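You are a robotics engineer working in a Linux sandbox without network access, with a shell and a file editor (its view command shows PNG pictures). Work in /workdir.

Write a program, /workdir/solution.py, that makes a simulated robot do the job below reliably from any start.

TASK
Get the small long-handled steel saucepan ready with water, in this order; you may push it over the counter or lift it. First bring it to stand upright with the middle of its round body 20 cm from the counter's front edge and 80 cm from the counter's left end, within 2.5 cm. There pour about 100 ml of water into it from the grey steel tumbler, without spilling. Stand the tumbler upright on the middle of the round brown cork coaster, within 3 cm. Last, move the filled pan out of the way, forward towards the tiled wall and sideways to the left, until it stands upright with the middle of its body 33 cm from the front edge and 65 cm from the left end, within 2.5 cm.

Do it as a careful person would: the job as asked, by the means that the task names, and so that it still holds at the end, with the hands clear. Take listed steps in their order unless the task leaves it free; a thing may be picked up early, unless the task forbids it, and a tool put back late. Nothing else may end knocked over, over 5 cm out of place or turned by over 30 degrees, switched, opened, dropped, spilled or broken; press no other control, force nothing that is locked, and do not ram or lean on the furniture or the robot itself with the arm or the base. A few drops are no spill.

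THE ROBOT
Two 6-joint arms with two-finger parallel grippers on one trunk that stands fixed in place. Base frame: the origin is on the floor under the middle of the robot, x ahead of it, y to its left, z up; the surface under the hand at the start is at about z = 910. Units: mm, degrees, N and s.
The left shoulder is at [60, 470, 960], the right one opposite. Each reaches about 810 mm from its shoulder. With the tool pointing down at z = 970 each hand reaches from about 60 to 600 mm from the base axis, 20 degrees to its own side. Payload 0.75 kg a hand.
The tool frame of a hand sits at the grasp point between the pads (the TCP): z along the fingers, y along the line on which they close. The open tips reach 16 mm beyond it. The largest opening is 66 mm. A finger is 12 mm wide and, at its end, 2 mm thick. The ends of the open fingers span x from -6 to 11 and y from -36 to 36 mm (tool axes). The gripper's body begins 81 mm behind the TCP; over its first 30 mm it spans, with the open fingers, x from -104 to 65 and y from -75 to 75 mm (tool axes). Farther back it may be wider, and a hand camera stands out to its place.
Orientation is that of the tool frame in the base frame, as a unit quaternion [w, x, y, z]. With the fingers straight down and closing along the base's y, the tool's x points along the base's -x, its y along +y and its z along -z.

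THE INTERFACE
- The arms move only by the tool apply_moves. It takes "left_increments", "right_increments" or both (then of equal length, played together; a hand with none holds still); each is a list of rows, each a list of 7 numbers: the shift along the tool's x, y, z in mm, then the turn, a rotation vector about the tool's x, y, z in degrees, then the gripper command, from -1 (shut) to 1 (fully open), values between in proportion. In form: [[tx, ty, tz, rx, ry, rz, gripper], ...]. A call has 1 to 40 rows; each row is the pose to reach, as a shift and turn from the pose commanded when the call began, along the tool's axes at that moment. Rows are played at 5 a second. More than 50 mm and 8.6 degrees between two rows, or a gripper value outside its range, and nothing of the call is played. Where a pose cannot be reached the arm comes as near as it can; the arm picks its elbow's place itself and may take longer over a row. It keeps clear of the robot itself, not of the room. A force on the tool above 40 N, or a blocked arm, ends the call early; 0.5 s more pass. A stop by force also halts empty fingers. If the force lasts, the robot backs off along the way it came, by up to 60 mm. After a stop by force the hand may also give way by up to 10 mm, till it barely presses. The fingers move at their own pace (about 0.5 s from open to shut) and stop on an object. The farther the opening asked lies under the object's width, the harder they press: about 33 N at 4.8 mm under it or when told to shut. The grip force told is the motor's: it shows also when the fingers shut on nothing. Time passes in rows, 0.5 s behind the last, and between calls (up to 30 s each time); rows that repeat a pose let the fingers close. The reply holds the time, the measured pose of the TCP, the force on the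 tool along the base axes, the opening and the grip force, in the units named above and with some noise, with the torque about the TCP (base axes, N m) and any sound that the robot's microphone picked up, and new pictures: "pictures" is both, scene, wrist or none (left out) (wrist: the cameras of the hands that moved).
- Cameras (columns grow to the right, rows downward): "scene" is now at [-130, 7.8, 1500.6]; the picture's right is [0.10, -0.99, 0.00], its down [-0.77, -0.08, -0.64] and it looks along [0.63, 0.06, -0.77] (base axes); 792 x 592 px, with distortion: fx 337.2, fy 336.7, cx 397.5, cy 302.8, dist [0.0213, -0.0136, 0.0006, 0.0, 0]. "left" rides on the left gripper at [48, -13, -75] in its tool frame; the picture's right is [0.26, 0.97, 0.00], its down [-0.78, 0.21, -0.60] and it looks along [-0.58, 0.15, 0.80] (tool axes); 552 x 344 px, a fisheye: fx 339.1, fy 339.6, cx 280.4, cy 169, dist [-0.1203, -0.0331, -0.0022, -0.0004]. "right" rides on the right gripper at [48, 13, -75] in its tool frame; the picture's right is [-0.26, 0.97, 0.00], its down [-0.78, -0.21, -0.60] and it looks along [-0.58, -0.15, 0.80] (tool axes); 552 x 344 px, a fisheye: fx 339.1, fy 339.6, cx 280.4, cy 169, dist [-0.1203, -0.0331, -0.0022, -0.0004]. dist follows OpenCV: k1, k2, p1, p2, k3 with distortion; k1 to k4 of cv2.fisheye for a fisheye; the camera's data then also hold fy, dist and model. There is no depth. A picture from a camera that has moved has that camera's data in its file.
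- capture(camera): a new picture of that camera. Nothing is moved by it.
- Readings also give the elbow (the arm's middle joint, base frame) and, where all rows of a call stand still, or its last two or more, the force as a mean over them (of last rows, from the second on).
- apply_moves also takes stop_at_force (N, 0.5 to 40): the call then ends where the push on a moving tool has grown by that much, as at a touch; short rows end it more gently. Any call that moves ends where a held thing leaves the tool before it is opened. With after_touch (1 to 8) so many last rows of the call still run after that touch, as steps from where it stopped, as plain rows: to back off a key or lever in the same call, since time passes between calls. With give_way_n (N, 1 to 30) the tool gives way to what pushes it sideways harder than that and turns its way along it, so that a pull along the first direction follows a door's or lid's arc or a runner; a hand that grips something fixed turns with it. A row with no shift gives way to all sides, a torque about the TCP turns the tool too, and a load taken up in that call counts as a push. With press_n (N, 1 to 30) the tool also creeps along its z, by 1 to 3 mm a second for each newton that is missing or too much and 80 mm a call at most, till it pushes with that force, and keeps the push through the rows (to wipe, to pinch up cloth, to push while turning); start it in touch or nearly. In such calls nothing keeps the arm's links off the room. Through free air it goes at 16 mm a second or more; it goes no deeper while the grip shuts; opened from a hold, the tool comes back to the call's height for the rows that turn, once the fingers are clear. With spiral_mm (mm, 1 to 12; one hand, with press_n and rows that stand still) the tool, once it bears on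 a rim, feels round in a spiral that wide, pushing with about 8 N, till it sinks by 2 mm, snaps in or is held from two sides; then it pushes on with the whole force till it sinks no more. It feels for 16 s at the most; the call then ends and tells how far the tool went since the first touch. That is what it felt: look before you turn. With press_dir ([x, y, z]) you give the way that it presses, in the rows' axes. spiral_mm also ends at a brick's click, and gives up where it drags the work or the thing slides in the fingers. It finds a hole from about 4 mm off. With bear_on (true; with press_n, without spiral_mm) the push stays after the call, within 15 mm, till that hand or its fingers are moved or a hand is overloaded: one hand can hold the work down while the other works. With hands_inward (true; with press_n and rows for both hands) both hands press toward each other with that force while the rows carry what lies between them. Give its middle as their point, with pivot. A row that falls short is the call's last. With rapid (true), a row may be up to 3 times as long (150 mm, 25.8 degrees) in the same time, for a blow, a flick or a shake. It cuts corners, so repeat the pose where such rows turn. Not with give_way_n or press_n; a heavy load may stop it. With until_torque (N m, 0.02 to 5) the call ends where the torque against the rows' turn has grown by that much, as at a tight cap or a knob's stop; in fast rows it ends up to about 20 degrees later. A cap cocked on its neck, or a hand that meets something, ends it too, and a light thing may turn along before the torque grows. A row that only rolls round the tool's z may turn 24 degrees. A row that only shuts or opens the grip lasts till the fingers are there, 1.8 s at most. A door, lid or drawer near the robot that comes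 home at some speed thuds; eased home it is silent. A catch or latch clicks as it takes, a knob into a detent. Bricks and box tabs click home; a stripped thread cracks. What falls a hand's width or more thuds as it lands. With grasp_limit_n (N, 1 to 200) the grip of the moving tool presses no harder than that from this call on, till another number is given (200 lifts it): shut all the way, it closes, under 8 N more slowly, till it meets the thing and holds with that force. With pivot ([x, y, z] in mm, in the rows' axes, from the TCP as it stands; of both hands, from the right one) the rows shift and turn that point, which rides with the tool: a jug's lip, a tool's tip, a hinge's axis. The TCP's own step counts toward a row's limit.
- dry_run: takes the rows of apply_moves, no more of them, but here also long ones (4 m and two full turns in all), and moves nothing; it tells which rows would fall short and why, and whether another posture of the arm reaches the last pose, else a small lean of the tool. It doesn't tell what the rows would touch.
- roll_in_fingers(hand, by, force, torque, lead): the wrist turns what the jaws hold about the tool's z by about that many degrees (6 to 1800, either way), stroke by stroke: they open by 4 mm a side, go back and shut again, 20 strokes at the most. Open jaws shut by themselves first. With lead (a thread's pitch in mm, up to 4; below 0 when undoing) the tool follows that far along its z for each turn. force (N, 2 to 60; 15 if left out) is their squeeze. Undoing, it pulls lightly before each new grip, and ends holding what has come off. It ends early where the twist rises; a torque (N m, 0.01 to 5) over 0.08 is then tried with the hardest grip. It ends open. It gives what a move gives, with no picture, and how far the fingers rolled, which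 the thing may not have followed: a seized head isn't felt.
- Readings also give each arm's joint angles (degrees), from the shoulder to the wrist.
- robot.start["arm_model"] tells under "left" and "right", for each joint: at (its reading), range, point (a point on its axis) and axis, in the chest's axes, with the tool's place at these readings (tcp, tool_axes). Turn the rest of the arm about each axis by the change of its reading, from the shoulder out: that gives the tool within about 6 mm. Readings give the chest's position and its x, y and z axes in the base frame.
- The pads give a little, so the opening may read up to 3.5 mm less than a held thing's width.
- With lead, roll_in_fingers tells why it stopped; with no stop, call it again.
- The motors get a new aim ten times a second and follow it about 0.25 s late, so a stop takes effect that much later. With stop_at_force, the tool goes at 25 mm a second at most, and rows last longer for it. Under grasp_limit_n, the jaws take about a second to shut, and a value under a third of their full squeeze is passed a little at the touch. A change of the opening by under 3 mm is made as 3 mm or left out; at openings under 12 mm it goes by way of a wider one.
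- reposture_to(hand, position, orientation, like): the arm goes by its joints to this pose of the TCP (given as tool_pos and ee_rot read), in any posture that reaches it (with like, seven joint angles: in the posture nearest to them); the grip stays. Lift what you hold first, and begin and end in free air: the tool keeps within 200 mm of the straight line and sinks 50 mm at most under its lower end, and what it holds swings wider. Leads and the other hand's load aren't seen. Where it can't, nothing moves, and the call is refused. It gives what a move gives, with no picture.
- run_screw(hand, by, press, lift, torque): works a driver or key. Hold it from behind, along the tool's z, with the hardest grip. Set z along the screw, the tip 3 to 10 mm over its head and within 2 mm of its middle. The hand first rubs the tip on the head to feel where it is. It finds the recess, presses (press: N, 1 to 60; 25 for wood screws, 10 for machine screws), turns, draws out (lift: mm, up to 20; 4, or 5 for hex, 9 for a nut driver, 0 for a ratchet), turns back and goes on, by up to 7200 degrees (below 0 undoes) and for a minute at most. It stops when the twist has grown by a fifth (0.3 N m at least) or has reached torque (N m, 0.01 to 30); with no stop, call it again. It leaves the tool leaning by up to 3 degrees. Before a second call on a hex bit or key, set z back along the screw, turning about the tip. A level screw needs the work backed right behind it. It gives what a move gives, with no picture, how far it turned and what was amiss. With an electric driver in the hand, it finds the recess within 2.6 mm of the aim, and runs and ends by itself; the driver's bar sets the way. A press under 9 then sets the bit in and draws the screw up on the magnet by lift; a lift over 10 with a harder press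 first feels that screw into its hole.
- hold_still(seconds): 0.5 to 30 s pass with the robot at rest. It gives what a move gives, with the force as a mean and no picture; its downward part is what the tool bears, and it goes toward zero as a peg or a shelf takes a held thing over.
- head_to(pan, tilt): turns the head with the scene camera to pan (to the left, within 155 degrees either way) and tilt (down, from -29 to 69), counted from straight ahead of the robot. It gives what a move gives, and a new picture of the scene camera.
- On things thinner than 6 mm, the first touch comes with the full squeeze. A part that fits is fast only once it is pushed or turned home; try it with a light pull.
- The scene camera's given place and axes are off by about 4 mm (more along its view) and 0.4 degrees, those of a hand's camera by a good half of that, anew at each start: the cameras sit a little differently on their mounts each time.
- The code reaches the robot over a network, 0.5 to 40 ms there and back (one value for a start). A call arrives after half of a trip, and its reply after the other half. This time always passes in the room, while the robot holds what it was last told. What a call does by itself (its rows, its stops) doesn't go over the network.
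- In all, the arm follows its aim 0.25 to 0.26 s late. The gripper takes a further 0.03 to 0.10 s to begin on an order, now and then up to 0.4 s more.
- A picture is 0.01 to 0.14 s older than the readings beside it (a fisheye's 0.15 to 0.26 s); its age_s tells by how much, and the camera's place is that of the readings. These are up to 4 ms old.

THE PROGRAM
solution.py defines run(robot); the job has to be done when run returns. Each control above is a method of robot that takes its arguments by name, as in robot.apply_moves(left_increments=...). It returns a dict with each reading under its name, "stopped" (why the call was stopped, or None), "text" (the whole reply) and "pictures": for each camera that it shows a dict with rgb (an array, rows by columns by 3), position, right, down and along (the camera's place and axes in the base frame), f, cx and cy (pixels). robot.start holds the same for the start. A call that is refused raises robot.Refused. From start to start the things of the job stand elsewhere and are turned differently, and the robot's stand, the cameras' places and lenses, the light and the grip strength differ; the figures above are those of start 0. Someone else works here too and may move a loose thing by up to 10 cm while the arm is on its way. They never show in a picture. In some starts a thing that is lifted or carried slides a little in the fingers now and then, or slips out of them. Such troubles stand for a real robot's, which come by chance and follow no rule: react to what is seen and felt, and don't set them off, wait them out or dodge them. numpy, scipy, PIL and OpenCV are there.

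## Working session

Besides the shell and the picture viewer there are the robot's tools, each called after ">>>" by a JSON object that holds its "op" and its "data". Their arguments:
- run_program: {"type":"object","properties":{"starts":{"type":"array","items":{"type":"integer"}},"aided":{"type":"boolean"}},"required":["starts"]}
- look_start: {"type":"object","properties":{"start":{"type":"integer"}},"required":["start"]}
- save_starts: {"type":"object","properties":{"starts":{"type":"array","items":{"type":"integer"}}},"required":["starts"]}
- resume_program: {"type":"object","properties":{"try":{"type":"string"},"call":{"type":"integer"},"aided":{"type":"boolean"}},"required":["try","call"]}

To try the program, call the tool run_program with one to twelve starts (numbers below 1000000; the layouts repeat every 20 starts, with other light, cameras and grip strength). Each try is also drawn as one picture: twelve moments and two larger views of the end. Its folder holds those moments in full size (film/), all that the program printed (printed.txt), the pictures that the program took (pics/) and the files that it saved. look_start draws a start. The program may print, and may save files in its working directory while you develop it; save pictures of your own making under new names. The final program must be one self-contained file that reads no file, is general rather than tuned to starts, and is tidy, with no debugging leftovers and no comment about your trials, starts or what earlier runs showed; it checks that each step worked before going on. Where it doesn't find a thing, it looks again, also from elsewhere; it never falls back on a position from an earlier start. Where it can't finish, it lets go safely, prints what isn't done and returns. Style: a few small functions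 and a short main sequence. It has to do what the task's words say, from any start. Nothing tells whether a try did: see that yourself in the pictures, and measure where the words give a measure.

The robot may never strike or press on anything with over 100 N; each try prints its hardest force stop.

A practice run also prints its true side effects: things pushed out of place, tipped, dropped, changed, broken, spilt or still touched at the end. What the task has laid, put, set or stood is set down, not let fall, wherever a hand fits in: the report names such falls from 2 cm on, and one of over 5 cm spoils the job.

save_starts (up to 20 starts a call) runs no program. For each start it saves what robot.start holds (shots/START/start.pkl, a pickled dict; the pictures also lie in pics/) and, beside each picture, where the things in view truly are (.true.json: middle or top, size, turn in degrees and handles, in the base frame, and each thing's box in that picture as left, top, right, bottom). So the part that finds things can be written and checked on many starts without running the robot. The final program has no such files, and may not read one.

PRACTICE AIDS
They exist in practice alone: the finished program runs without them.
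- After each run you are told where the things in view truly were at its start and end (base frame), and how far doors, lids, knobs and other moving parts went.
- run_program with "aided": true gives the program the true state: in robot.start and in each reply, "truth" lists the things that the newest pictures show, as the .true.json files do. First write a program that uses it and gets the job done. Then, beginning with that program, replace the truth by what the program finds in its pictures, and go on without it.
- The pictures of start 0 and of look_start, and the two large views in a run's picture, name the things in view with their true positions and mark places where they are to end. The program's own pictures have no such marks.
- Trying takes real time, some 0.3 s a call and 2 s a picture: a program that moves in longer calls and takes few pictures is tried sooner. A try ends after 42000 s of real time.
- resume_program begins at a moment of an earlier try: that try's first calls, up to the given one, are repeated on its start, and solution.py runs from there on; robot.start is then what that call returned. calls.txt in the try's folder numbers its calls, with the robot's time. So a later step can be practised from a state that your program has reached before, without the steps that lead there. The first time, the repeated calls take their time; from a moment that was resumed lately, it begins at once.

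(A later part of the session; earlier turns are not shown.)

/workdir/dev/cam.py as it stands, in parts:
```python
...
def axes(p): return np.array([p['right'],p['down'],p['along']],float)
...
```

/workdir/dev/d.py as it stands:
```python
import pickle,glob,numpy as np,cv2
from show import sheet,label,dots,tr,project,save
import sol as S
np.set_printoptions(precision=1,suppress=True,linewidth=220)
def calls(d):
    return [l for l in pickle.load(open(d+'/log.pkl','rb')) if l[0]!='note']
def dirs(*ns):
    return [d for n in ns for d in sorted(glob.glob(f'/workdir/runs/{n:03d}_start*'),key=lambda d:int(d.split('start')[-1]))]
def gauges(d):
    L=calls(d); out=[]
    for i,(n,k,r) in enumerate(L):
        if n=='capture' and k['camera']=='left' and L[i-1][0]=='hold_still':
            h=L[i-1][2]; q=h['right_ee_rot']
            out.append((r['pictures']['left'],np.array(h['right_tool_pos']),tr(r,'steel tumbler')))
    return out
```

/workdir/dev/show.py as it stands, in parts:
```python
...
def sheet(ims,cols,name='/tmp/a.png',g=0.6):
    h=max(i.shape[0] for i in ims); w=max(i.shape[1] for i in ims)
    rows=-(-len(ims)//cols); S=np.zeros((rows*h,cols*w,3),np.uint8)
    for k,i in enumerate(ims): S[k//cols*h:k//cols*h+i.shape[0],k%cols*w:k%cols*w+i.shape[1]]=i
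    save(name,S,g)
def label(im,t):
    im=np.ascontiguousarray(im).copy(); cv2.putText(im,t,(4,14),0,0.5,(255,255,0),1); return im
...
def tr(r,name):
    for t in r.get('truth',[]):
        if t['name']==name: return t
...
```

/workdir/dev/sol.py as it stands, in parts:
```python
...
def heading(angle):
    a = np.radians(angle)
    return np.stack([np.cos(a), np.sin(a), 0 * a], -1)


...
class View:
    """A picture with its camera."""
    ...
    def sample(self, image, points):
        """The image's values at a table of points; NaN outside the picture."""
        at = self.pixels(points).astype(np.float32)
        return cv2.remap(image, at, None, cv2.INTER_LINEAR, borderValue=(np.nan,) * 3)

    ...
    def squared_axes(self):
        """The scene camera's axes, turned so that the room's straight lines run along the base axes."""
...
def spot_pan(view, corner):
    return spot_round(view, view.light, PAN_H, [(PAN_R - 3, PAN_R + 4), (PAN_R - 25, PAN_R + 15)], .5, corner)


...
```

View /tmp/a.png

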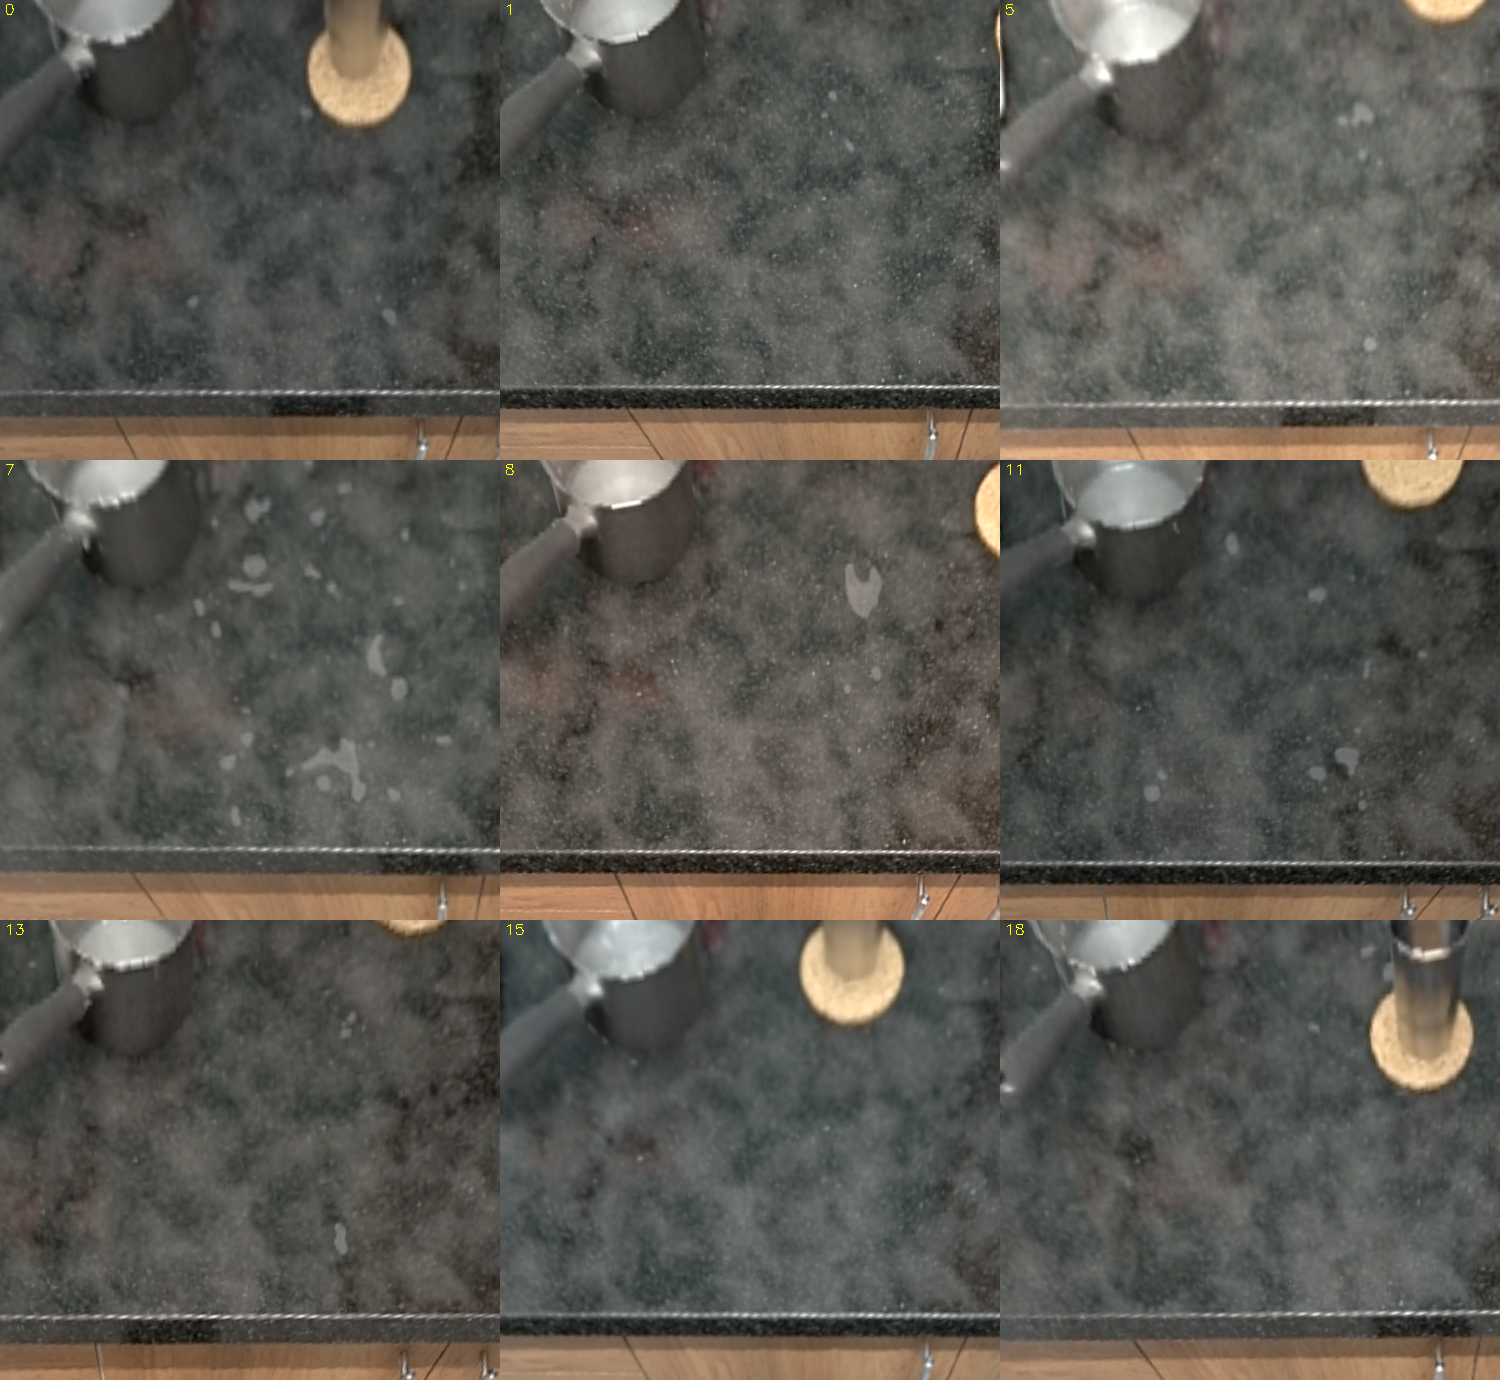

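```bash
cd /workdir/dev; cat >> d.py <<'E'
def scenes(d):
    "levelled scene views with truth"
    L=calls(d); M=None; last=None
    for i,(n,k,r) in enumerate(L):
        if 'left_tool_pos' in r: last=r
        if n=='head_to' and M is None:
            v=S.View(r['pictures']['scene']); M=v.squared_axes()@v.axes.T
        if M is not None and 'scene' in (r.get('pictures') or {}):
            v=S.View(r['pictures']['scene']); v.axes=M@v.axes
            yield i,v,r,last
def truepan(r):
    t=tr(r,'milk pan'); c=np.array(t['centre'])-74.5*S.heading(t['yaw'])-3*S.heading(t['yaw']-90); c[2]=910; return c,t['yaw'],t['tilt']
def truecorner(d):
    c=np.array(tr(calls(d)[0][2],'granite counter')['top']); return c+[-390,950,0]
E
cat > /tmp/v.py <<'E'
import sys; sys.path.insert(0,'/workdir/dev')
from d import *
ims=[]
for d in dirs(9,10):
    C=truecorner(d); seen=set()
    for i,v,r,last in scenes(d):
        if not tr(r,'milk pan'): continue
        P,y,t=truepan(r)
        parked=last['left_tool_pos'][1]>440 and last['left_tool_pos'][2]>1150 and last['right_tool_pos'][1]<-300
        if not parked or round(y/8) in seen: continue
        seen.add(round(y/8)); P=S.spot_pan(v,C)[0]
        out=np.arange(40,250,.6)[None,:,None]; w=np.arange(-40,40,.6)[:,None,None]
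        G=P+S.heading(y)*out+S.heading(y+90)*w+(71+.24*(out-140))*S.UP
        im=np.nan_to_num(v.sample(v.rgb,G)*1.7).clip(0,255).astype(np.uint8); im[66,::17]=(255,0,0)
        ims.append(label(im,d.split('start')[-1]+f' {y:.0f}'))
sheet(ims,4,g=1)
E
python /tmp/v.py
```

```text
(no output)
```

View /tmp/a.png

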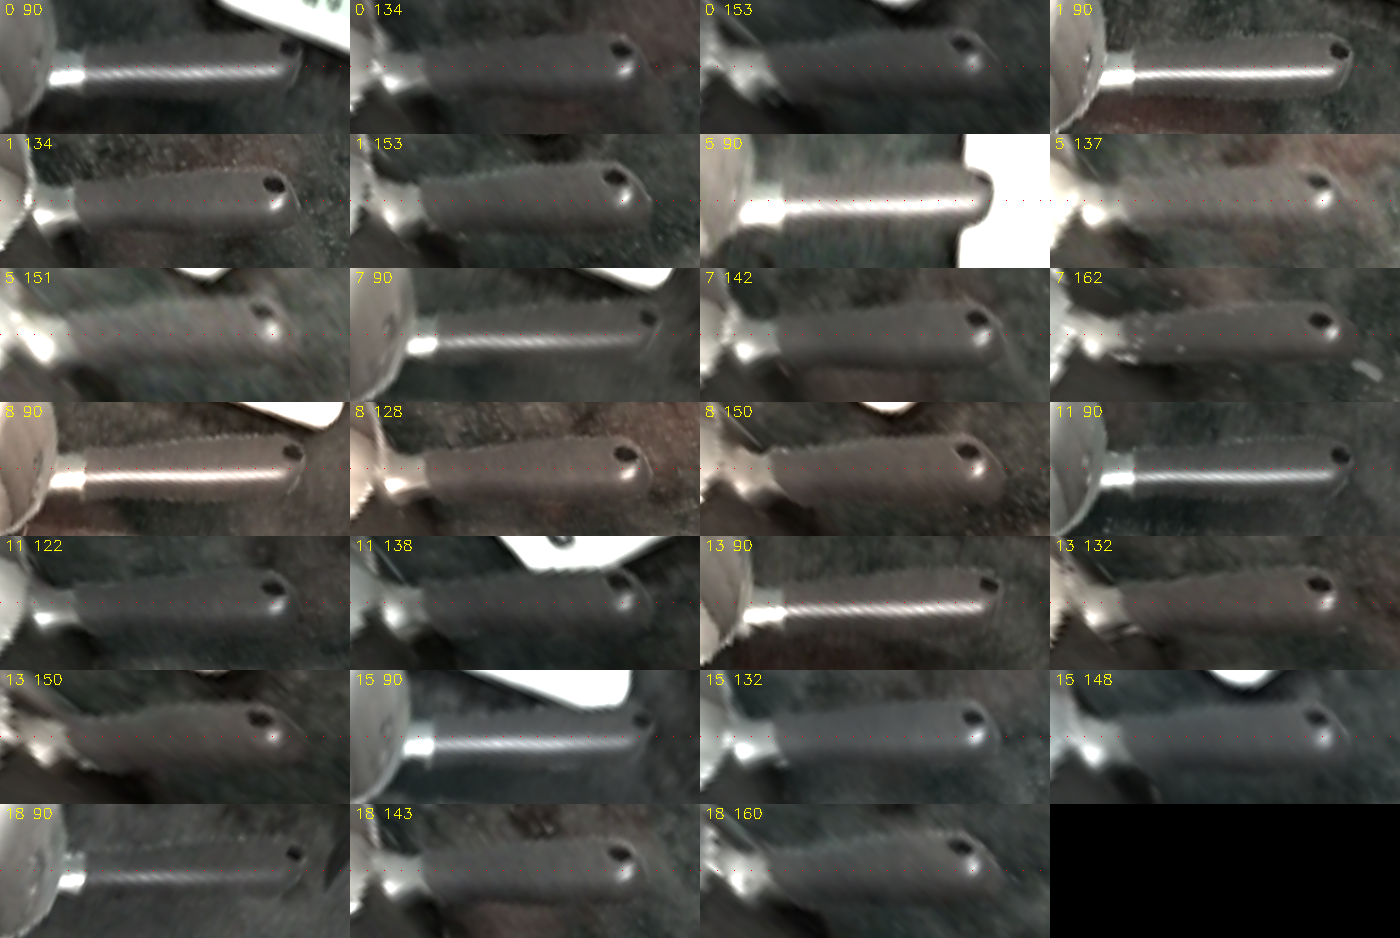

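```bash
cd /workdir; ls; ls dev; cat dev/sol.py
```

```text
dev
pics
runs
shots
solution.py
start0
cam.py
d.py
e1.py
e2.py
e3.py
e4.py
e5.py
inhand.py
kin.py
layouts.py
lib.py
manh.py
show.py
sol.py
t1.py
t2.py
t3.py
t4.py
t5.py
t6.py
t7.py
t8.py
vis.py
vis2.py
wrap.py
"""Bring the saucepan to its place, pour 100 ml into it, stand the tumbler on the coaster, move the pan aside.

The left hand slides the pan by its handle and looks into the tumbler; the right hand holds the tumbler.
Units: mm, degrees, ml. Places are points on the counter top, in the base frame.
"""
import cv2
import numpy as np
from scipy.spatial.transform import Rotation

UP = np.array([0., 0., 1.])
TOP, SLAB = 910., 36.                       # counter: height and thickness
PAN_R, PAN_H = 69.5, 70.                    # pan's rim
HANDLE_OUT, HANDLE_H, HANDLE_PITCH = 140., 71., 65.  # where and how the handle is held
CUP_R, CUP_H = 37., 92.5                    # tumbler's rim
CUP_GRIP, CUP_PITCH = 40., 28.              # where and how the tumbler is held
MAT_R, MAT_H = 50., 6.                      # coaster
POUR_AT, END_AT = (200., 800.), (330., 650.)  # pan's places, from the front edge and the left end
AMOUNT = 100.
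CARRY_H = 150.
HAND = 200.                                 # from the wrist to the TCP


class Trouble(Exception):
    """A step can't be finished."""


def heading(angle):
    a = np.radians(angle)
    return np.stack([np.cos(a), np.sin(a), 0 * a], -1)


def unit(v):
    return v / np.linalg.norm(v, axis=-1, keepdims=True)


def apart(a, b):
    return np.linalg.norm((a - b)[:2])


def aim(azimuth, pitch, roll=0.):
    return Rotation.from_euler("ZYZ", [azimuth, 90 + pitch, roll], degrees=True)


# ---------------------------------------------------------------- seeing

class View:
    """A picture with its camera."""

    def __init__(self, picture):
        self.rgb = np.asarray(picture["rgb"], np.float32)
        self.light = np.log(self.rgb.mean(2) + 12)
        self.brown = np.log((self.rgb[..., 0] + 25) / (self.rgb[..., 2] + 25))
        self.eye = np.array(picture["position"], float)
        self.axes = np.array([picture["right"], picture["down"], picture["along"]], float)
        self.matrix = np.array([[picture["f"], 0, picture["cx"]], [0, picture["fy"], picture["cy"]], [0, 0, 1.]])
        self.dist = np.array(picture["dist"], float)
        self.fisheye = picture["model"] == "fisheye"

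    def pixels(self, points):
        x, y, z = np.moveaxis((points - self.eye) @ self.axes.T, -1, 0)
        k = self.dist
        if self.fisheye:
            r = np.hypot(x, y) + 1e-9
            t = np.minimum(np.arctan2(r, z), 1.25)
            s = t * np.polyval([*k[::-1], 1], t * t) / r
            u, v = x * s, y * s
        else:
            x, y = x / np.maximum(z, 1), y / np.maximum(z, 1)
            r2 = np.minimum(x * x + y * y, 3)
            s = np.polyval([k[4], k[1], k[0], 1], r2)
            u = x * s + 2 * k[2] * x * y + k[3] * (r2 + 2 * x * x)
            v = y * s + 2 * k[3] * x * y + k[2] * (r2 + 2 * y * y)
        return np.stack([u, v, np.ones_like(u)], -1) @ self.matrix[:2].T

    def sample(self, image, points):
        """The image's values at a table of points; NaN outside the picture."""
        at = self.pixels(points).astype(np.float32)
        return cv2.remap(image, at, None, cv2.INTER_LINEAR, borderValue=(np.nan,) * 3)

    def step(self, image, points, across):
        return np.nan_to_num(self.sample(image, points + across) - self.sample(image, points - across))

    def squared_axes(self):
        """The scene camera's axes, turned so that the room's straight lines run along the base axes."""
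        ends = cv2.createLineSegmentDetector().detect(self.rgb.mean(2).astype(np.uint8))[0].reshape(-1, 2, 2)
        length = np.linalg.norm(ends[:, 0] - ends[:, 1], axis=1)
        ends, length = ends[length > 15], length[length > 15]
        flat = cv2.undistortPoints(ends.reshape(-1, 1, 2), self.matrix, self.dist).reshape(-1, 2, 2)
        rays = unit(np.dstack([flat, np.ones((len(flat), 2))]) @ self.axes)
        normal, lever = unit(np.cross(rays[:, 0], rays[:, 1])), np.sqrt(1.01 - rays.mean(1) ** 2)
        turn, each = Rotation.identity(), np.arange(len(ends))
        for width in (0.02, 0.015, 0.01, 0.007, 0.005, 0.005, 0.005):
            turned = turn.apply(normal)
            axis = (np.abs(turned) / lever).argmin(1)
            miss = (turned / lever)[each, axis]
            slope = np.cross(turned, np.eye(3)[axis]) / lever[each, axis, None]
            weighted = slope.T * length ** 1.5 / (1 + (miss / width) ** 2) ** 2
            turn = Rotation.from_rotvec(-np.linalg.solve(weighted @ slope + 100 * np.eye(3), weighted @ miss)) * turn
        return turn.apply(self.axes)


def grid(xs, ys, z):
    return np.stack(np.meshgrid(xs, ys, [z], indexing="ij"), -1)[:, :, 0]


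def peak(places, score, reach):
    """The middle of the highest peak of a score, and its height."""
    best = score.argmax()
    weight = (score - score[best] / 2).clip(0) * (np.abs(places - places[best]) <= reach)
    return places @ weight / (weight.sum() + 1e-9), score[best]


def soft(step, scale):
    return step / (np.abs(step) + scale)


def spot_corner(view):
    """The counter's front left corner: its front stands out against the wood, its end against the wall."""
    xs, ys = np.arange(150., 600), np.arange(450., 1250, 1.5)
    steps = view.step(view.brown, grid(xs, np.arange(-400., 500, 5), TOP - SLAB), 3 * heading(180))
    front, clear_front = peak(xs, steps.clip(-.3, .3).mean(1) / .3, 6)
    steps = view.step(view.light, grid(front + np.arange(30, 720, 5), ys, TOP), 4.5 * heading(90))
    left, clear_left = peak(ys, steps.clip(-.4, .4).mean(0) / .4, 9)
    return np.array([front, left, TOP]), min(clear_front, clear_left)


def ring_scores(view, image, height, radii, cap, xs, ys):
    """For each middle on a grid: how much higher the image is, all round, on one radius of a pair than on the other."""
    cell = xs[1] - xs[0]
    pad = int(np.max(radii) / cell) + 2
    flat = view.sample(image, grid(*(a[0] + cell * np.arange(-pad, len(a) + pad) for a in (xs, ys)), TOP + height))

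    def at(offset):
        i, j = np.rint(offset[:2] / cell).astype(int) + pad
        return flat[i:i + len(xs), j:j + len(ys)]

    ways = heading(np.arange(0, 360, 7.5))
    return np.min([np.mean([np.nan_to_num(at(way * high) - at(way * low)).clip(-cap, cap) for way in ways], 0)
                   for high, low in radii], 0) / cap


def spot_round(view, image, height, radii, cap, corner):
    xs, ys = corner[0] + np.arange(30., 560, 2), corner[1] - np.arange(1400., 330, -2)
    score = ring_scores(view, image, height, radii, cap, xs, ys)
    i, j = np.unravel_index(score.argmax(), score.shape)
    xs, ys = xs[i] + np.arange(-8, 8.1, .5), ys[j] + np.arange(-8, 8.1, .5)
    fine = ring_scores(view, image, height, radii, 3 * cap, xs, ys)
    weight = (fine - 0.8 * fine.max()).clip(0) + 1e-9
    return np.tensordot(weight, grid(xs, ys, TOP), 2) / weight.sum(), score.max()


def spot_pan(view, corner):
    return spot_round(view, view.light, PAN_H, [(PAN_R - 3, PAN_R + 4), (PAN_R - 25, PAN_R + 15)], .5, corner)


def spot_tumbler(view, corner):
    return spot_round(view, view.light, CUP_H, [(CUP_R - 1.5, CUP_R + 4.5), (CUP_R - 1.5, CUP_R - 10.5)], .4, corner)


def spot_coaster(view, corner):
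    return spot_round(view, view.brown, MAT_H / 2, [(MAT_R - 4, MAT_R + 4), (MAT_R / 2, MAT_R + 10)], .25, corner)


def spot_handle(view, pan):
    """The way that the handle points: a bright ridge that rises from the pan's wall."""
    ways, out = np.arange(0., 360, .5), np.arange(78., 215, 2)[:, None]
    line = pan + heading(ways)[:, None] * out + (HANDLE_H + 8 + .24 * (out - HANDLE_OUT)) * UP
    side = 7 * heading(ways + 90)[:, None]
    ridge = np.minimum(view.step(view.light, line + side / 2, -side / 2), view.step(view.light, line - side / 2, side / 2))
    return peak(ways, soft(ridge, .2).mean(1), 4)


def search(score, spread, wide, fine):
    """Cross-entropy search about zero; score(tries, width) is asked with ever narrower edges."""
    random = np.random.default_rng(0)
    mean, scatter = np.zeros(len(spread)), np.diag(np.square(spread))
    for width in np.geomspace(wide, fine, 30):
        tries = random.multivariate_normal(mean, scatter, 500)
        best = tries[score(tries, width).argsort()[-40:]]
        scatter = (scatter + (best - mean).T @ (best - mean) / len(best)) / 2
        mean = best.mean(0)
    return mean, score(mean[None], fine)[0]


def wall(height):
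    """The tumbler's outer radius."""
    return 27.4 + 0.069 * height


def on_tumbler(view, middle, tries, height, radius, angle):
    """Points of the tumbler for each try (shift of its held middle, lean); angles count from the camera's side.
    Also gives the outward directions there, and the axis."""
    middle = middle + tries[:, None, :3]
    axis = unit(np.c_[tries[:, 3:5], np.ones(len(tries))])[:, None]
    side = unit(np.cross(axis, view.eye - middle))
    out = heading(angle)[:, :1] * np.cross(side, axis) + heading(angle)[:, 1:2] * side
    return middle + axis * np.reshape(height - CUP_GRIP, (-1, 1)) + out * np.reshape(radius, (-1, 1)), out, axis


def sight_outline(view, middle):
    """The tumbler's middle from its outline in a side view: two flanks, the foot and the dark band of the lip."""
    heights, arc = np.tile(np.linspace(6, 82, 24), 2), np.linspace(-60, 60, 12)
    graze = np.degrees(np.arccos(wall(heights) / max(apart(view.eye, middle), 50))) * np.repeat([1, -1], 24)

    def score(tries, width):
        points, out, axis = on_tumbler(view, middle, tries, heights, wall(heights), graze)
        steps = [np.abs(view.step(view.rgb, points, out * width))]
        for height, radius, lighter in ((1.2, 24.5, -1), (87, 32.5, -1), (CUP_H, CUP_R, 1)):
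            points = on_tumbler(view, middle, tries, height, radius, arc)[0]
            steps.append(view.step(view.rgb, points, axis * lighter * width))
        return soft(np.hstack(steps).mean(2), 12).mean(1)

    fit, quality = search(score, (12, 12, 8, .04, .04), 4, .7)
    return middle + fit[:3], quality


# ---------------------------------------------------------------- moving

class Arm:
    """One arm. Every move starts from the newest reading, so what the joints sag is carried along and made up."""

    def __init__(self, robot, reading, side, shoulder_y):
        self.robot, self.reading, self.side = robot, reading, side
        self.shoulder = np.array([60., shoulder_y, 960.])
        self.grip = 1.

    @property
    def place(self):
        return np.array(self.reading[self.side + "_tool_pos"], float)

    @property
    def turn(self):
        return Rotation.from_quat(np.roll(self.reading[self.side + "_ee_rot"], -1))

    @property
    def opening(self):
        return self.reading[self.side + "_opening"]

    def azimuth(self, point, bend=0.):
        """The tool's heading at a point, with the wrist bent sideways by about that much."""
        x, y, _ = point - self.shoulder
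        return np.degrees(np.arctan2(y, x)) + bend * (1 - .9 * HAND / np.hypot(x, y))

    def play(self, poses, **options):
        """Run through poses and rest on the last; tells whether the arm got through them."""
        place, back = self.place, self.turn.inv()
        rows = [[*back.apply(p - place), *(back * t).as_rotvec(degrees=True), self.grip] for p, t in poses]
        rows = np.array(rows + rows[-1:]).tolist()
        reply = self.robot.apply_moves(**{self.side + "_increments": rows}, **options)
        self.reading.update(reply)
        return not reply["stopped"] and not any("out of reach" in key for key in reply)

    def move(self, place, turn=None, speed=150., within=30.):
        """Go straight and smoothly, and again while the reading isn't within so many mm."""
        turn = self.turn if turn is None else turn
        for _ in range(5):
            start, facing = self.place, self.turn
            swing = (facing.inv() * turn).as_rotvec()
            seconds = max(np.linalg.norm(place - start) / speed, np.linalg.norm(swing) / .4, .4)
            shares = eased(min(int(5 * seconds) + 1, 39))
            through = self.play([(start + s * (place - start), facing * Rotation.from_rotvec(s * swing)) for s in shares])
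            miss = np.linalg.norm(self.place - place)
            if through and miss < within:
                return
        if miss > max(within, 12):
            raise Trouble(f"the {self.side} hand can't get to {place.round()}")

    def fingers(self, grip):
        self.grip = grip
        self.play([(self.place, self.turn)] * 5)

    def view(self):
        return View(self.robot.capture(camera=self.side)["pictures"][self.side])

    def park(self):
        self.move(self.shoulder + [200, 0, 210], aim(0, 90))


def eased(steps):
    return (1 - np.cos(np.linspace(0, np.pi, steps + 1)[1:])) / 2


class Job:
    def __init__(self, robot):
        self.robot = robot
        reading = dict(robot.start)
        self.left, self.right = Arm(robot, reading, "left", 470.), Arm(robot, reading, "right", -470.)
        self.mount = np.eye(3)
        self.corner = None

    # ------------------------------------------------------------ the head's camera

    def scene(self):
        view = View(self.robot.capture(camera="scene")["pictures"]["scene"])
        view.axes = self.mount @ view.axes
        return view

    def survey(self):
        self.left.park()
        self.right.park()
        view = View(self.robot.head_to(pan=10, tilt=42)["pictures"]["scene"])
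        self.mount = view.squared_axes() @ view.axes.T
        view.axes = self.mount @ view.axes
        self.corner, quality = spot_corner(view)
        note("corner", self.corner, quality)

    def find(self, spot):
        self.seen = self.scene()
        place, quality = spot(self.seen, self.corner)
        note(spot.__name__, place, quality)
        return place

    def goal(self, measures):
        return self.corner + [measures[0], -measures[1], 0]

    # ------------------------------------------------------------ the pan

    def handle_pose(self, pan, way, above=0.):
        return pan + HANDLE_OUT * heading(way) + (HANDLE_H + above) * UP, aim(way + 180, HANDLE_PITCH)

    def take_handle(self):
        arm = self.left
        pan = self.find(spot_pan)
        way, quality = spot_handle(self.seen, pan)
        note("handle", way, quality)
        way = true_yaw(self.robot)
        arm.move(*self.handle_pose(pan, way, 130))
        arm.move(*self.handle_pose(pan, way, 65), within=6)
        pan = self.find(spot_pan)
        note("handle", *spot_handle(self.seen, pan))
        way = true_yaw(self.robot)
        arm.move(*self.handle_pose(pan, way, 65), within=6)
        arm.view()
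        arm.move(*self.handle_pose(pan, way), speed=60, within=3)
        arm.fingers(-1)
        arm.view()
        return self.find(spot_pan), way

    def slide_pan(self, goal):
        arm = self.left
        pan, way = self.take_handle()
        height = arm.place[2] + 3
        swing = (arm.azimuth(goal) - way) % 360 - 180
        for _ in range(3):
            lever, facing = arm.place - pan, arm.turn
            for share in np.linspace(0, 1, int(max(apart(goal, pan) / 50, abs(swing) / 15)) + 2)[1:]:
                spin = Rotation.from_euler("z", share * swing, degrees=True)
                place = pan + share * (goal - pan) + spin.apply(lever)
                arm.move(np.r_[place[:2], height], spin * facing, speed=40)
            pan, swing = self.find(spot_pan), 0.
            if apart(pan, goal) < 5:
                break
        arm.fingers(1)
        arm.move(arm.place + 110 * UP, speed=80)
        arm.park()
        note("pan off by", self.find(spot_pan) - goal)

    # ------------------------------------------------------------ the tumbler

    def upright(self, point, bend):
        return point, aim(self.right.azimuth(point, bend), CUP_PITCH)

    def take_tumbler(self):
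        arm = self.right
        place = self.find(spot_tumbler)
        way = arm.azimuth(place, 20)
        arm.move(place - 80 * heading(way) + CARRY_H * UP, aim(way, CUP_PITCH))
        place = self.find(spot_tumbler)
        way = arm.azimuth(place, 20)
        middle, turn = place + CUP_GRIP * UP, aim(way, CUP_PITCH)
        arm.move(place - 80 * heading(way) + CARRY_H * UP, turn)
        arm.move(middle - 80 * heading(way) + 12 * UP, turn, speed=80, within=6)
        for short in (60, 36, 0):
            if short != 36:
                middle, quality = sight_outline(arm.view(), middle)
                note("outline", middle - place, quality)
            arm.move(middle - short * heading(way), turn, speed=40)
        note("grip miss", arm.place - middle)
        arm.fingers(-1)
        self.bias = arm.place - place
        arm.view()
        arm.move(arm.place + (CARRY_H - CUP_GRIP) * UP, speed=60, within=10)

    def gauge(self):
        middle = np.array([260., 120., TOP + CARRY_H])
        self.right.move(*self.upright(middle, 0), speed=100, within=6)
        way = self.left.azimuth(middle)
        self.left.move(middle + (CUP_H - CUP_GRIP + 112) * UP - 60 * heading(way), aim(way, 84), within=6)
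        self.robot.hold_still(seconds=1)
        self.left.view()

    def pour_pose(self, pan, tilt):
        arm, pitch = self.right, 15.
        way = arm.azimuth(pan, -24)
        p, q = np.radians([CUP_PITCH, pitch])
        roll = -np.degrees(np.arccos((np.cos(np.radians(tilt)) - np.sin(p) * np.sin(q)) / (np.cos(p) * np.cos(q))))
        turn = aim(way, pitch, roll)
        axis = (turn * aim(0, CUP_PITCH).inv()).apply(UP)
        lip = (CUP_H - CUP_GRIP) * axis + CUP_R * unit(axis * axis[2] - UP)
        place = pan - 15 * heading(way + 90) - 15 * heading(way) - lip
        place[2] = TOP + self.bias[2] - CUP_GRIP + np.interp(tilt, [25, 55], [CARRY_H, 132])
        return place, turn

    def tip(self, pan, tilt):
        arm = self.right
        arm.move(*self.pour_pose(pan, 25), speed=100, within=5)
        self.find(spot_pan)
        arm.play([self.pour_pose(pan, 25 + (tilt - 25) * s) for s in eased(39)])
        arm.reading.update(self.robot.hold_still(seconds=2))
        note("tilt", tilt, np.degrees(np.arccos((arm.turn * aim(0, CUP_PITCH).inv()).apply(UP)[2])))
        self.scene()
        arm.play([self.pour_pose(pan, tilt + (25 - tilt) * s) for s in eased(15)])
        arm.move(*self.pour_pose(pan, 25), within=10)

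    def pour(self):
        pan = self.find(spot_pan)
        self.gauge()
        for tilt in (64, 72):
            self.tip(pan, tilt)
            self.gauge()
        self.left.park()

    def stand_tumbler(self):
        arm = self.right
        mat = self.find(spot_coaster)
        bend = np.interp(apart(mat, arm.shoulder), [650, 740], [20, 4])
        way = arm.azimuth(mat, bend)
        arm.move(mat - 110 * heading(way) + CARRY_H * UP, aim(way, CUP_PITCH), speed=100, within=10)
        mat = self.find(spot_coaster)
        spot, turn = mat + (MAT_H + self.bias[2]) * UP, aim(way, CUP_PITCH)
        arm.move(spot + 30 * UP, turn, speed=50, within=5)
        self.find(spot_tumbler)
        arm.move(spot - 2 * UP, turn, speed=25, within=4)
        arm.fingers(1)
        arm.move(arm.place - 75 * heading(way) + 25 * UP, speed=40)
        arm.move(arm.place - 40 * heading(way) + 100 * UP, speed=80)
        arm.park()
        note("tumbler off by", self.find(spot_tumbler) - mat)


def run(robot):
    job = Job(robot)
    job.survey()
    job.take_tumbler()
    job.right.move(*job.upright(np.array([420., -340., TOP + CARRY_H]), 20), speed=100, within=10)
    job.slide_pan(job.goal(POUR_AT))
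    job.pour()
    job.stand_tumbler()
    job.slide_pan(job.goal(END_AT))
```

```bash
cd /workdir; cat dev/wrap.py; cat dev/d.py; cat dev/t4.py; cat dev/t8.py; cat dev/kin.py; cat dev/inhand.py
```

```text
# ======================= development wrapper =======================
import pickle as _pk, traceback as _tb, builtins as _b
np.set_printoptions(precision=2, suppress=True, linewidth=250)
_LOG = []; _F = [None]
def note(*a):
    _b.print('   ##', *a, file=_F[0]); _LOG.append(('note', a, {}))
def _tr(r, n):
    for t in r.get('truth', []):
        if t['name'] == n: return t
def true_yaw(robot):
    for n, k, r in _LOG[::-1]:
        t = _tr(r, 'milk pan')
        if t: return t['yaw']
class _Proxy:
    def __init__(s, robot):
        s._r = robot; s.start = robot.start; s.Refused = robot.Refused; _LOG.append(('start', {}, robot.start))
    def __getattr__(s, name):
        def call(**k):
            r = getattr(s._r, name)(**k); _LOG.append((name, k, r))
            line = f"{len([l for l in _LOG if l[0]!='note'])-1:3d} {name[:5]}"
            for side in ('left', 'right'):
                rows = k.get(side + '_increments')
                if rows or (name == 'hold_still' and side == 'right'):
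                    line += f" t={r['time_s']:.0f} {side[0]} n={len(rows or [])} p={r[side+'_tool_pos']} q={np.delete(np.round(r[side+'_joint angles']),2).astype(int).tolist()} F={np.linalg.norm(r[side+'_wrist_force']):.0f} op={r[side+'_opening']}"
            if name == 'capture': line += ' ' + k['camera']
            if 'pictures' in r and r['pictures']:
                for n, l in (('milk pan', 'P'), ('steel tumbler', 'T')):
                    t = _tr(r, n)
                    if t:
                        c = np.array(t['centre'])
                        if l == 'P': c = c - 74.5 * heading(t['yaw']) - 3 * heading(t['yaw'] - 90)
                        line += f" {l}={c.round().astype(int).tolist()} y{t['yaw']:.0f} t{t['tilt']}"
            if r.get('stopped'): line += ' STOP ' + r['stopped'][:110]
            for key in r:
                if 'reach' in key or 'short' in key or 'sound' in key or 'heard' in key: line += f' !!{key}: {str(r[key])[:150]}'
            _b.print(line, file=_F[0]); return r
        return call
_run = run
def run(robot):
    _F[0] = open('out.txt', 'w')
    try: _run(_Proxy(robot))
    except Exception: _b.print(_tb.format_exc(), file=_F[0]); _b.print(_tb.format_exc()[-300:])
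    finally: _F[0].close(); _pk.dump(_LOG, open('log.pkl', 'wb'))
import pickle,glob,numpy as np,cv2
from show import sheet,label,dots,tr,project,save
import sol as S
np.set_printoptions(precision=1,suppress=True,linewidth=220)
def calls(d):
    return [l for l in pickle.load(open(d+'/log.pkl','rb')) if l[0]!='note']
def dirs(*ns):
    return [d for n in ns for d in sorted(glob.glob(f'/workdir/runs/{n:03d}_start*'),key=lambda d:int(d.split('start')[-1]))]
def gauges(d):
    L=calls(d); out=[]
    for i,(n,k,r) in enumerate(L):
        if n=='capture' and k['camera']=='left' and L[i-1][0]=='hold_still':
            h=L[i-1][2]; q=h['right_ee_rot']
            out.append((r['pictures']['left'],np.array(h['right_tool_pos']),tr(r,'steel tumbler')))
    return out
def scenes(d):
    "levelled scene views with truth"
    L=calls(d); M=None; last=None
    for i,(n,k,r) in enumerate(L):
        if 'left_tool_pos' in r: last=r
        if n=='head_to' and M is None:
            v=S.View(r['pictures']['scene']); M=v.squared_axes()@v.axes.T
        if M is not None and 'scene' in (r.get('pictures') or {}):
            v=S.View(r['pictures']['scene']); v.axes=M@v.axes
            yield i,v,r,last
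def truepan(r):
    t=tr(r,'milk pan'); c=np.array(t['centre'])-74.5*S.heading(t['yaw'])-3*S.heading(t['yaw']-90); c[2]=910; return c,t['yaw'],t['tilt']
def truecorner(d):
    c=np.array(tr(calls(d)[0][2],'granite counter')['top']); return c+[-390,950,0]
from t3 import *
import itertools
def level(self,minlen,shift,widths,power):
        ends = cv2.createLineSegmentDetector().detect(self.grey.astype(np.uint8))[0].reshape(-1, 2, 2)+shift
        length = np.linalg.norm(ends[:, 0] - ends[:, 1], axis=1)
        ends, length = ends[length > minlen], length[length > minlen]
        a, b = self.rays(ends[:, 0]), self.rays(ends[:, 1])
        normal = np.cross(a, b)
        normal /= np.linalg.norm(normal, axis=1, keepdims=True)
        lever = np.sqrt(1.01 - ((a + b) / 2) ** 2)
        turn, each = Rotation.identity(), np.arange(len(a))
        for width in widths:
            n = turn.apply(normal)
            axis = (np.abs(n) / lever).argmin(1)
            miss = (n / lever)[each, axis]
            slope = np.cross(n, np.eye(3)[axis]) / lever[each, axis, None]
            weighted = slope.T * length ** power / (1 + (miss / width) ** 2) ** 2
            turn = Rotation.from_rotvec(-np.linalg.solve(weighted @ slope + 100 * np.eye(3), weighted @ miss)) * turn
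        self.axes = turn.apply(self.axes)
        return turn
def find_back(view,front,left):
    xs=np.arange(front+650,front+950,2.)
    return step_place(view.sample(grid(xs,np.arange(left-500,left-20,5),TOP)),xs)
if __name__=='__main__':
  C=list(cases())
  for minlen,power,wl in [(15,1.5,.005),(30,2,.005),(45,2,.005),(30,2,.003),(30,3,.005),(15,2.5,.008)]:
    D=[];M=[];E=[]
    for s,p,pl,T in C:
        c=np.array(T['granite counter']['top']); f,l=c[0]-390,c[1]+950
        rr=[];e=[]
        for pic in (p,pl):
            v=View(pic); A=v.axes.copy(); t=level(v,minlen,0,(0.02,.015,.01,.007,wl,wl,wl,wl),power).as_rotvec(degrees=True); rr.append(A@t)
            ff=find_front(v)[0]; ll=find_left(v,ff)[0]; b=find_back(v,ff,ll)[0]
            q=find_cup(v,[(f+30,f+560),(l-1400,l-330)])[0]-T['steel tumbler']['centre']
            e+=[ff-f,ll-l,b-ff,q[0]]
        D.append(rr[0]-rr[1]); M.append(rr[0]); E.append(e)
    print(minlen,power,wl,'diff',np.round(100*np.mean(D,0)),np.round(100*np.std(D,0)),'mean',np.round(100*np.mean(M,0)),'E',np.mean(E,0),np.std(E,0))
from t3 import allcases
import numpy as np, sol as S
np.set_printoptions(precision=1,suppress=True)
for s,p,T in allcases():
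    c=np.array(T['granite counter']['top']); C=np.array([c[0]-390,c[1]+950,910])
    v=S.View(p); v.axes=v.squared_axes(); k,q=S.spot_corner(v)
    P,qp=S.spot_pan(v,C); Pt=np.array(T['milk pan']['centre'])+[-3,-74.5,0]
    print(s,(k-C)[:2],'%.2f'%q,'pan rel',(P-k-Pt+C)[:2],'%.2f'%qp,'handle %.1f %.2f'%S.spot_handle(v,P),'mat',(S.spot_coaster(v,C)[0]-T['coaster']['centre'])[:2])
import numpy as np
from scipy.spatial.transform import Rotation as Rot
from lib import aim,unit
L1,L2,L3=305.8,300.,200.
def ik(p,r,side='right'):
    S=np.array([60,470 if side=='left' else -470,960.])
    w=np.array(p)-r.apply([0,0,L3])-S
    az=np.arctan2(w[1],w[0]); h=np.hypot(w[0],w[1]); d=np.linalg.norm(w)
    if d>L1+L2: return None
    el=np.arctan2(w[2],h)
    a2=np.arccos((d*d+L2*L2-L1*L1)/(2*d*L2)); a1=np.arccos((d*d+L1*L1-L2*L2)/(2*d*L1))
    fp=a2-el  # forearm pitch down
    F=Rot.from_euler('ZY',[az,np.pi/2+fp])
    e=(F.inv()*r).as_euler('ZYZ',degrees=True)
    return dict(d=round(d),az=round(np.degrees(az),1),sh=round(90-np.degrees(el+a1)-11.3,1),el=round(np.degrees(a1+a2)+11.3,1),fp=round(np.degrees(fp),1),w=e.round(1))
if __name__=='__main__':
    import warnings; warnings.simplefilter('ignore')
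    from show import *
    for t,r in load(7)[5:18]:
        q=r['right_ee_rot']; print(t,r['right_joint angles'],ik(r['right_tool_pos'],Rot.from_quat([*q[1:],q[0]])))
    for psi in (0,-20,20):
      print('psi',psi)
      for h in (40,80,150):
        print(h,[ (D,k['d'],*map(int,k['w'][:2])) for D in range(290,770,60) if (k:=ik(np.array([60+D,-470,910+h]),aim(psi,28)))])
import sys
from d import *
from scipy.spatial.transform import Rotation as R
for d in dirs(*map(int,sys.argv[1:])):
    L=calls(d); last=None; out=[]
    for i,(n,k,r) in enumerate(L):
        if 'right_tool_pos' in r: last=r
        t=tr(r,'steel tumbler')
        if t and last['right_opening']<65 and n=='capture':
            T=R.from_quat(np.roll(last['right_ee_rot'],-1)); ax=(T*S.aim(0,S.CUP_PITCH).inv()).apply([0,0,1])
            rel=(T*S.aim(0,S.CUP_PITCH).inv()).inv().apply(np.array(t['centre'])-last['right_tool_pos'])
            o=f"{last['time_s']:.0f}s:{t['tilt']}/{np.degrees(np.arccos(ax[2])):.0f}"
            if not out or out[-1].split(':')[1]!=o.split(':')[1]: out.append(o)
    g=[r['right_grasp_force'] for n,k,r in L if r.get('right_opening',66)<65]; op=[r['right_opening'] for n,k,r in L if r.get('right_opening',66)<65]
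    print(d.split('/')[-1],'grip',np.median(g),op[0],op[-1],' '.join(out))
```

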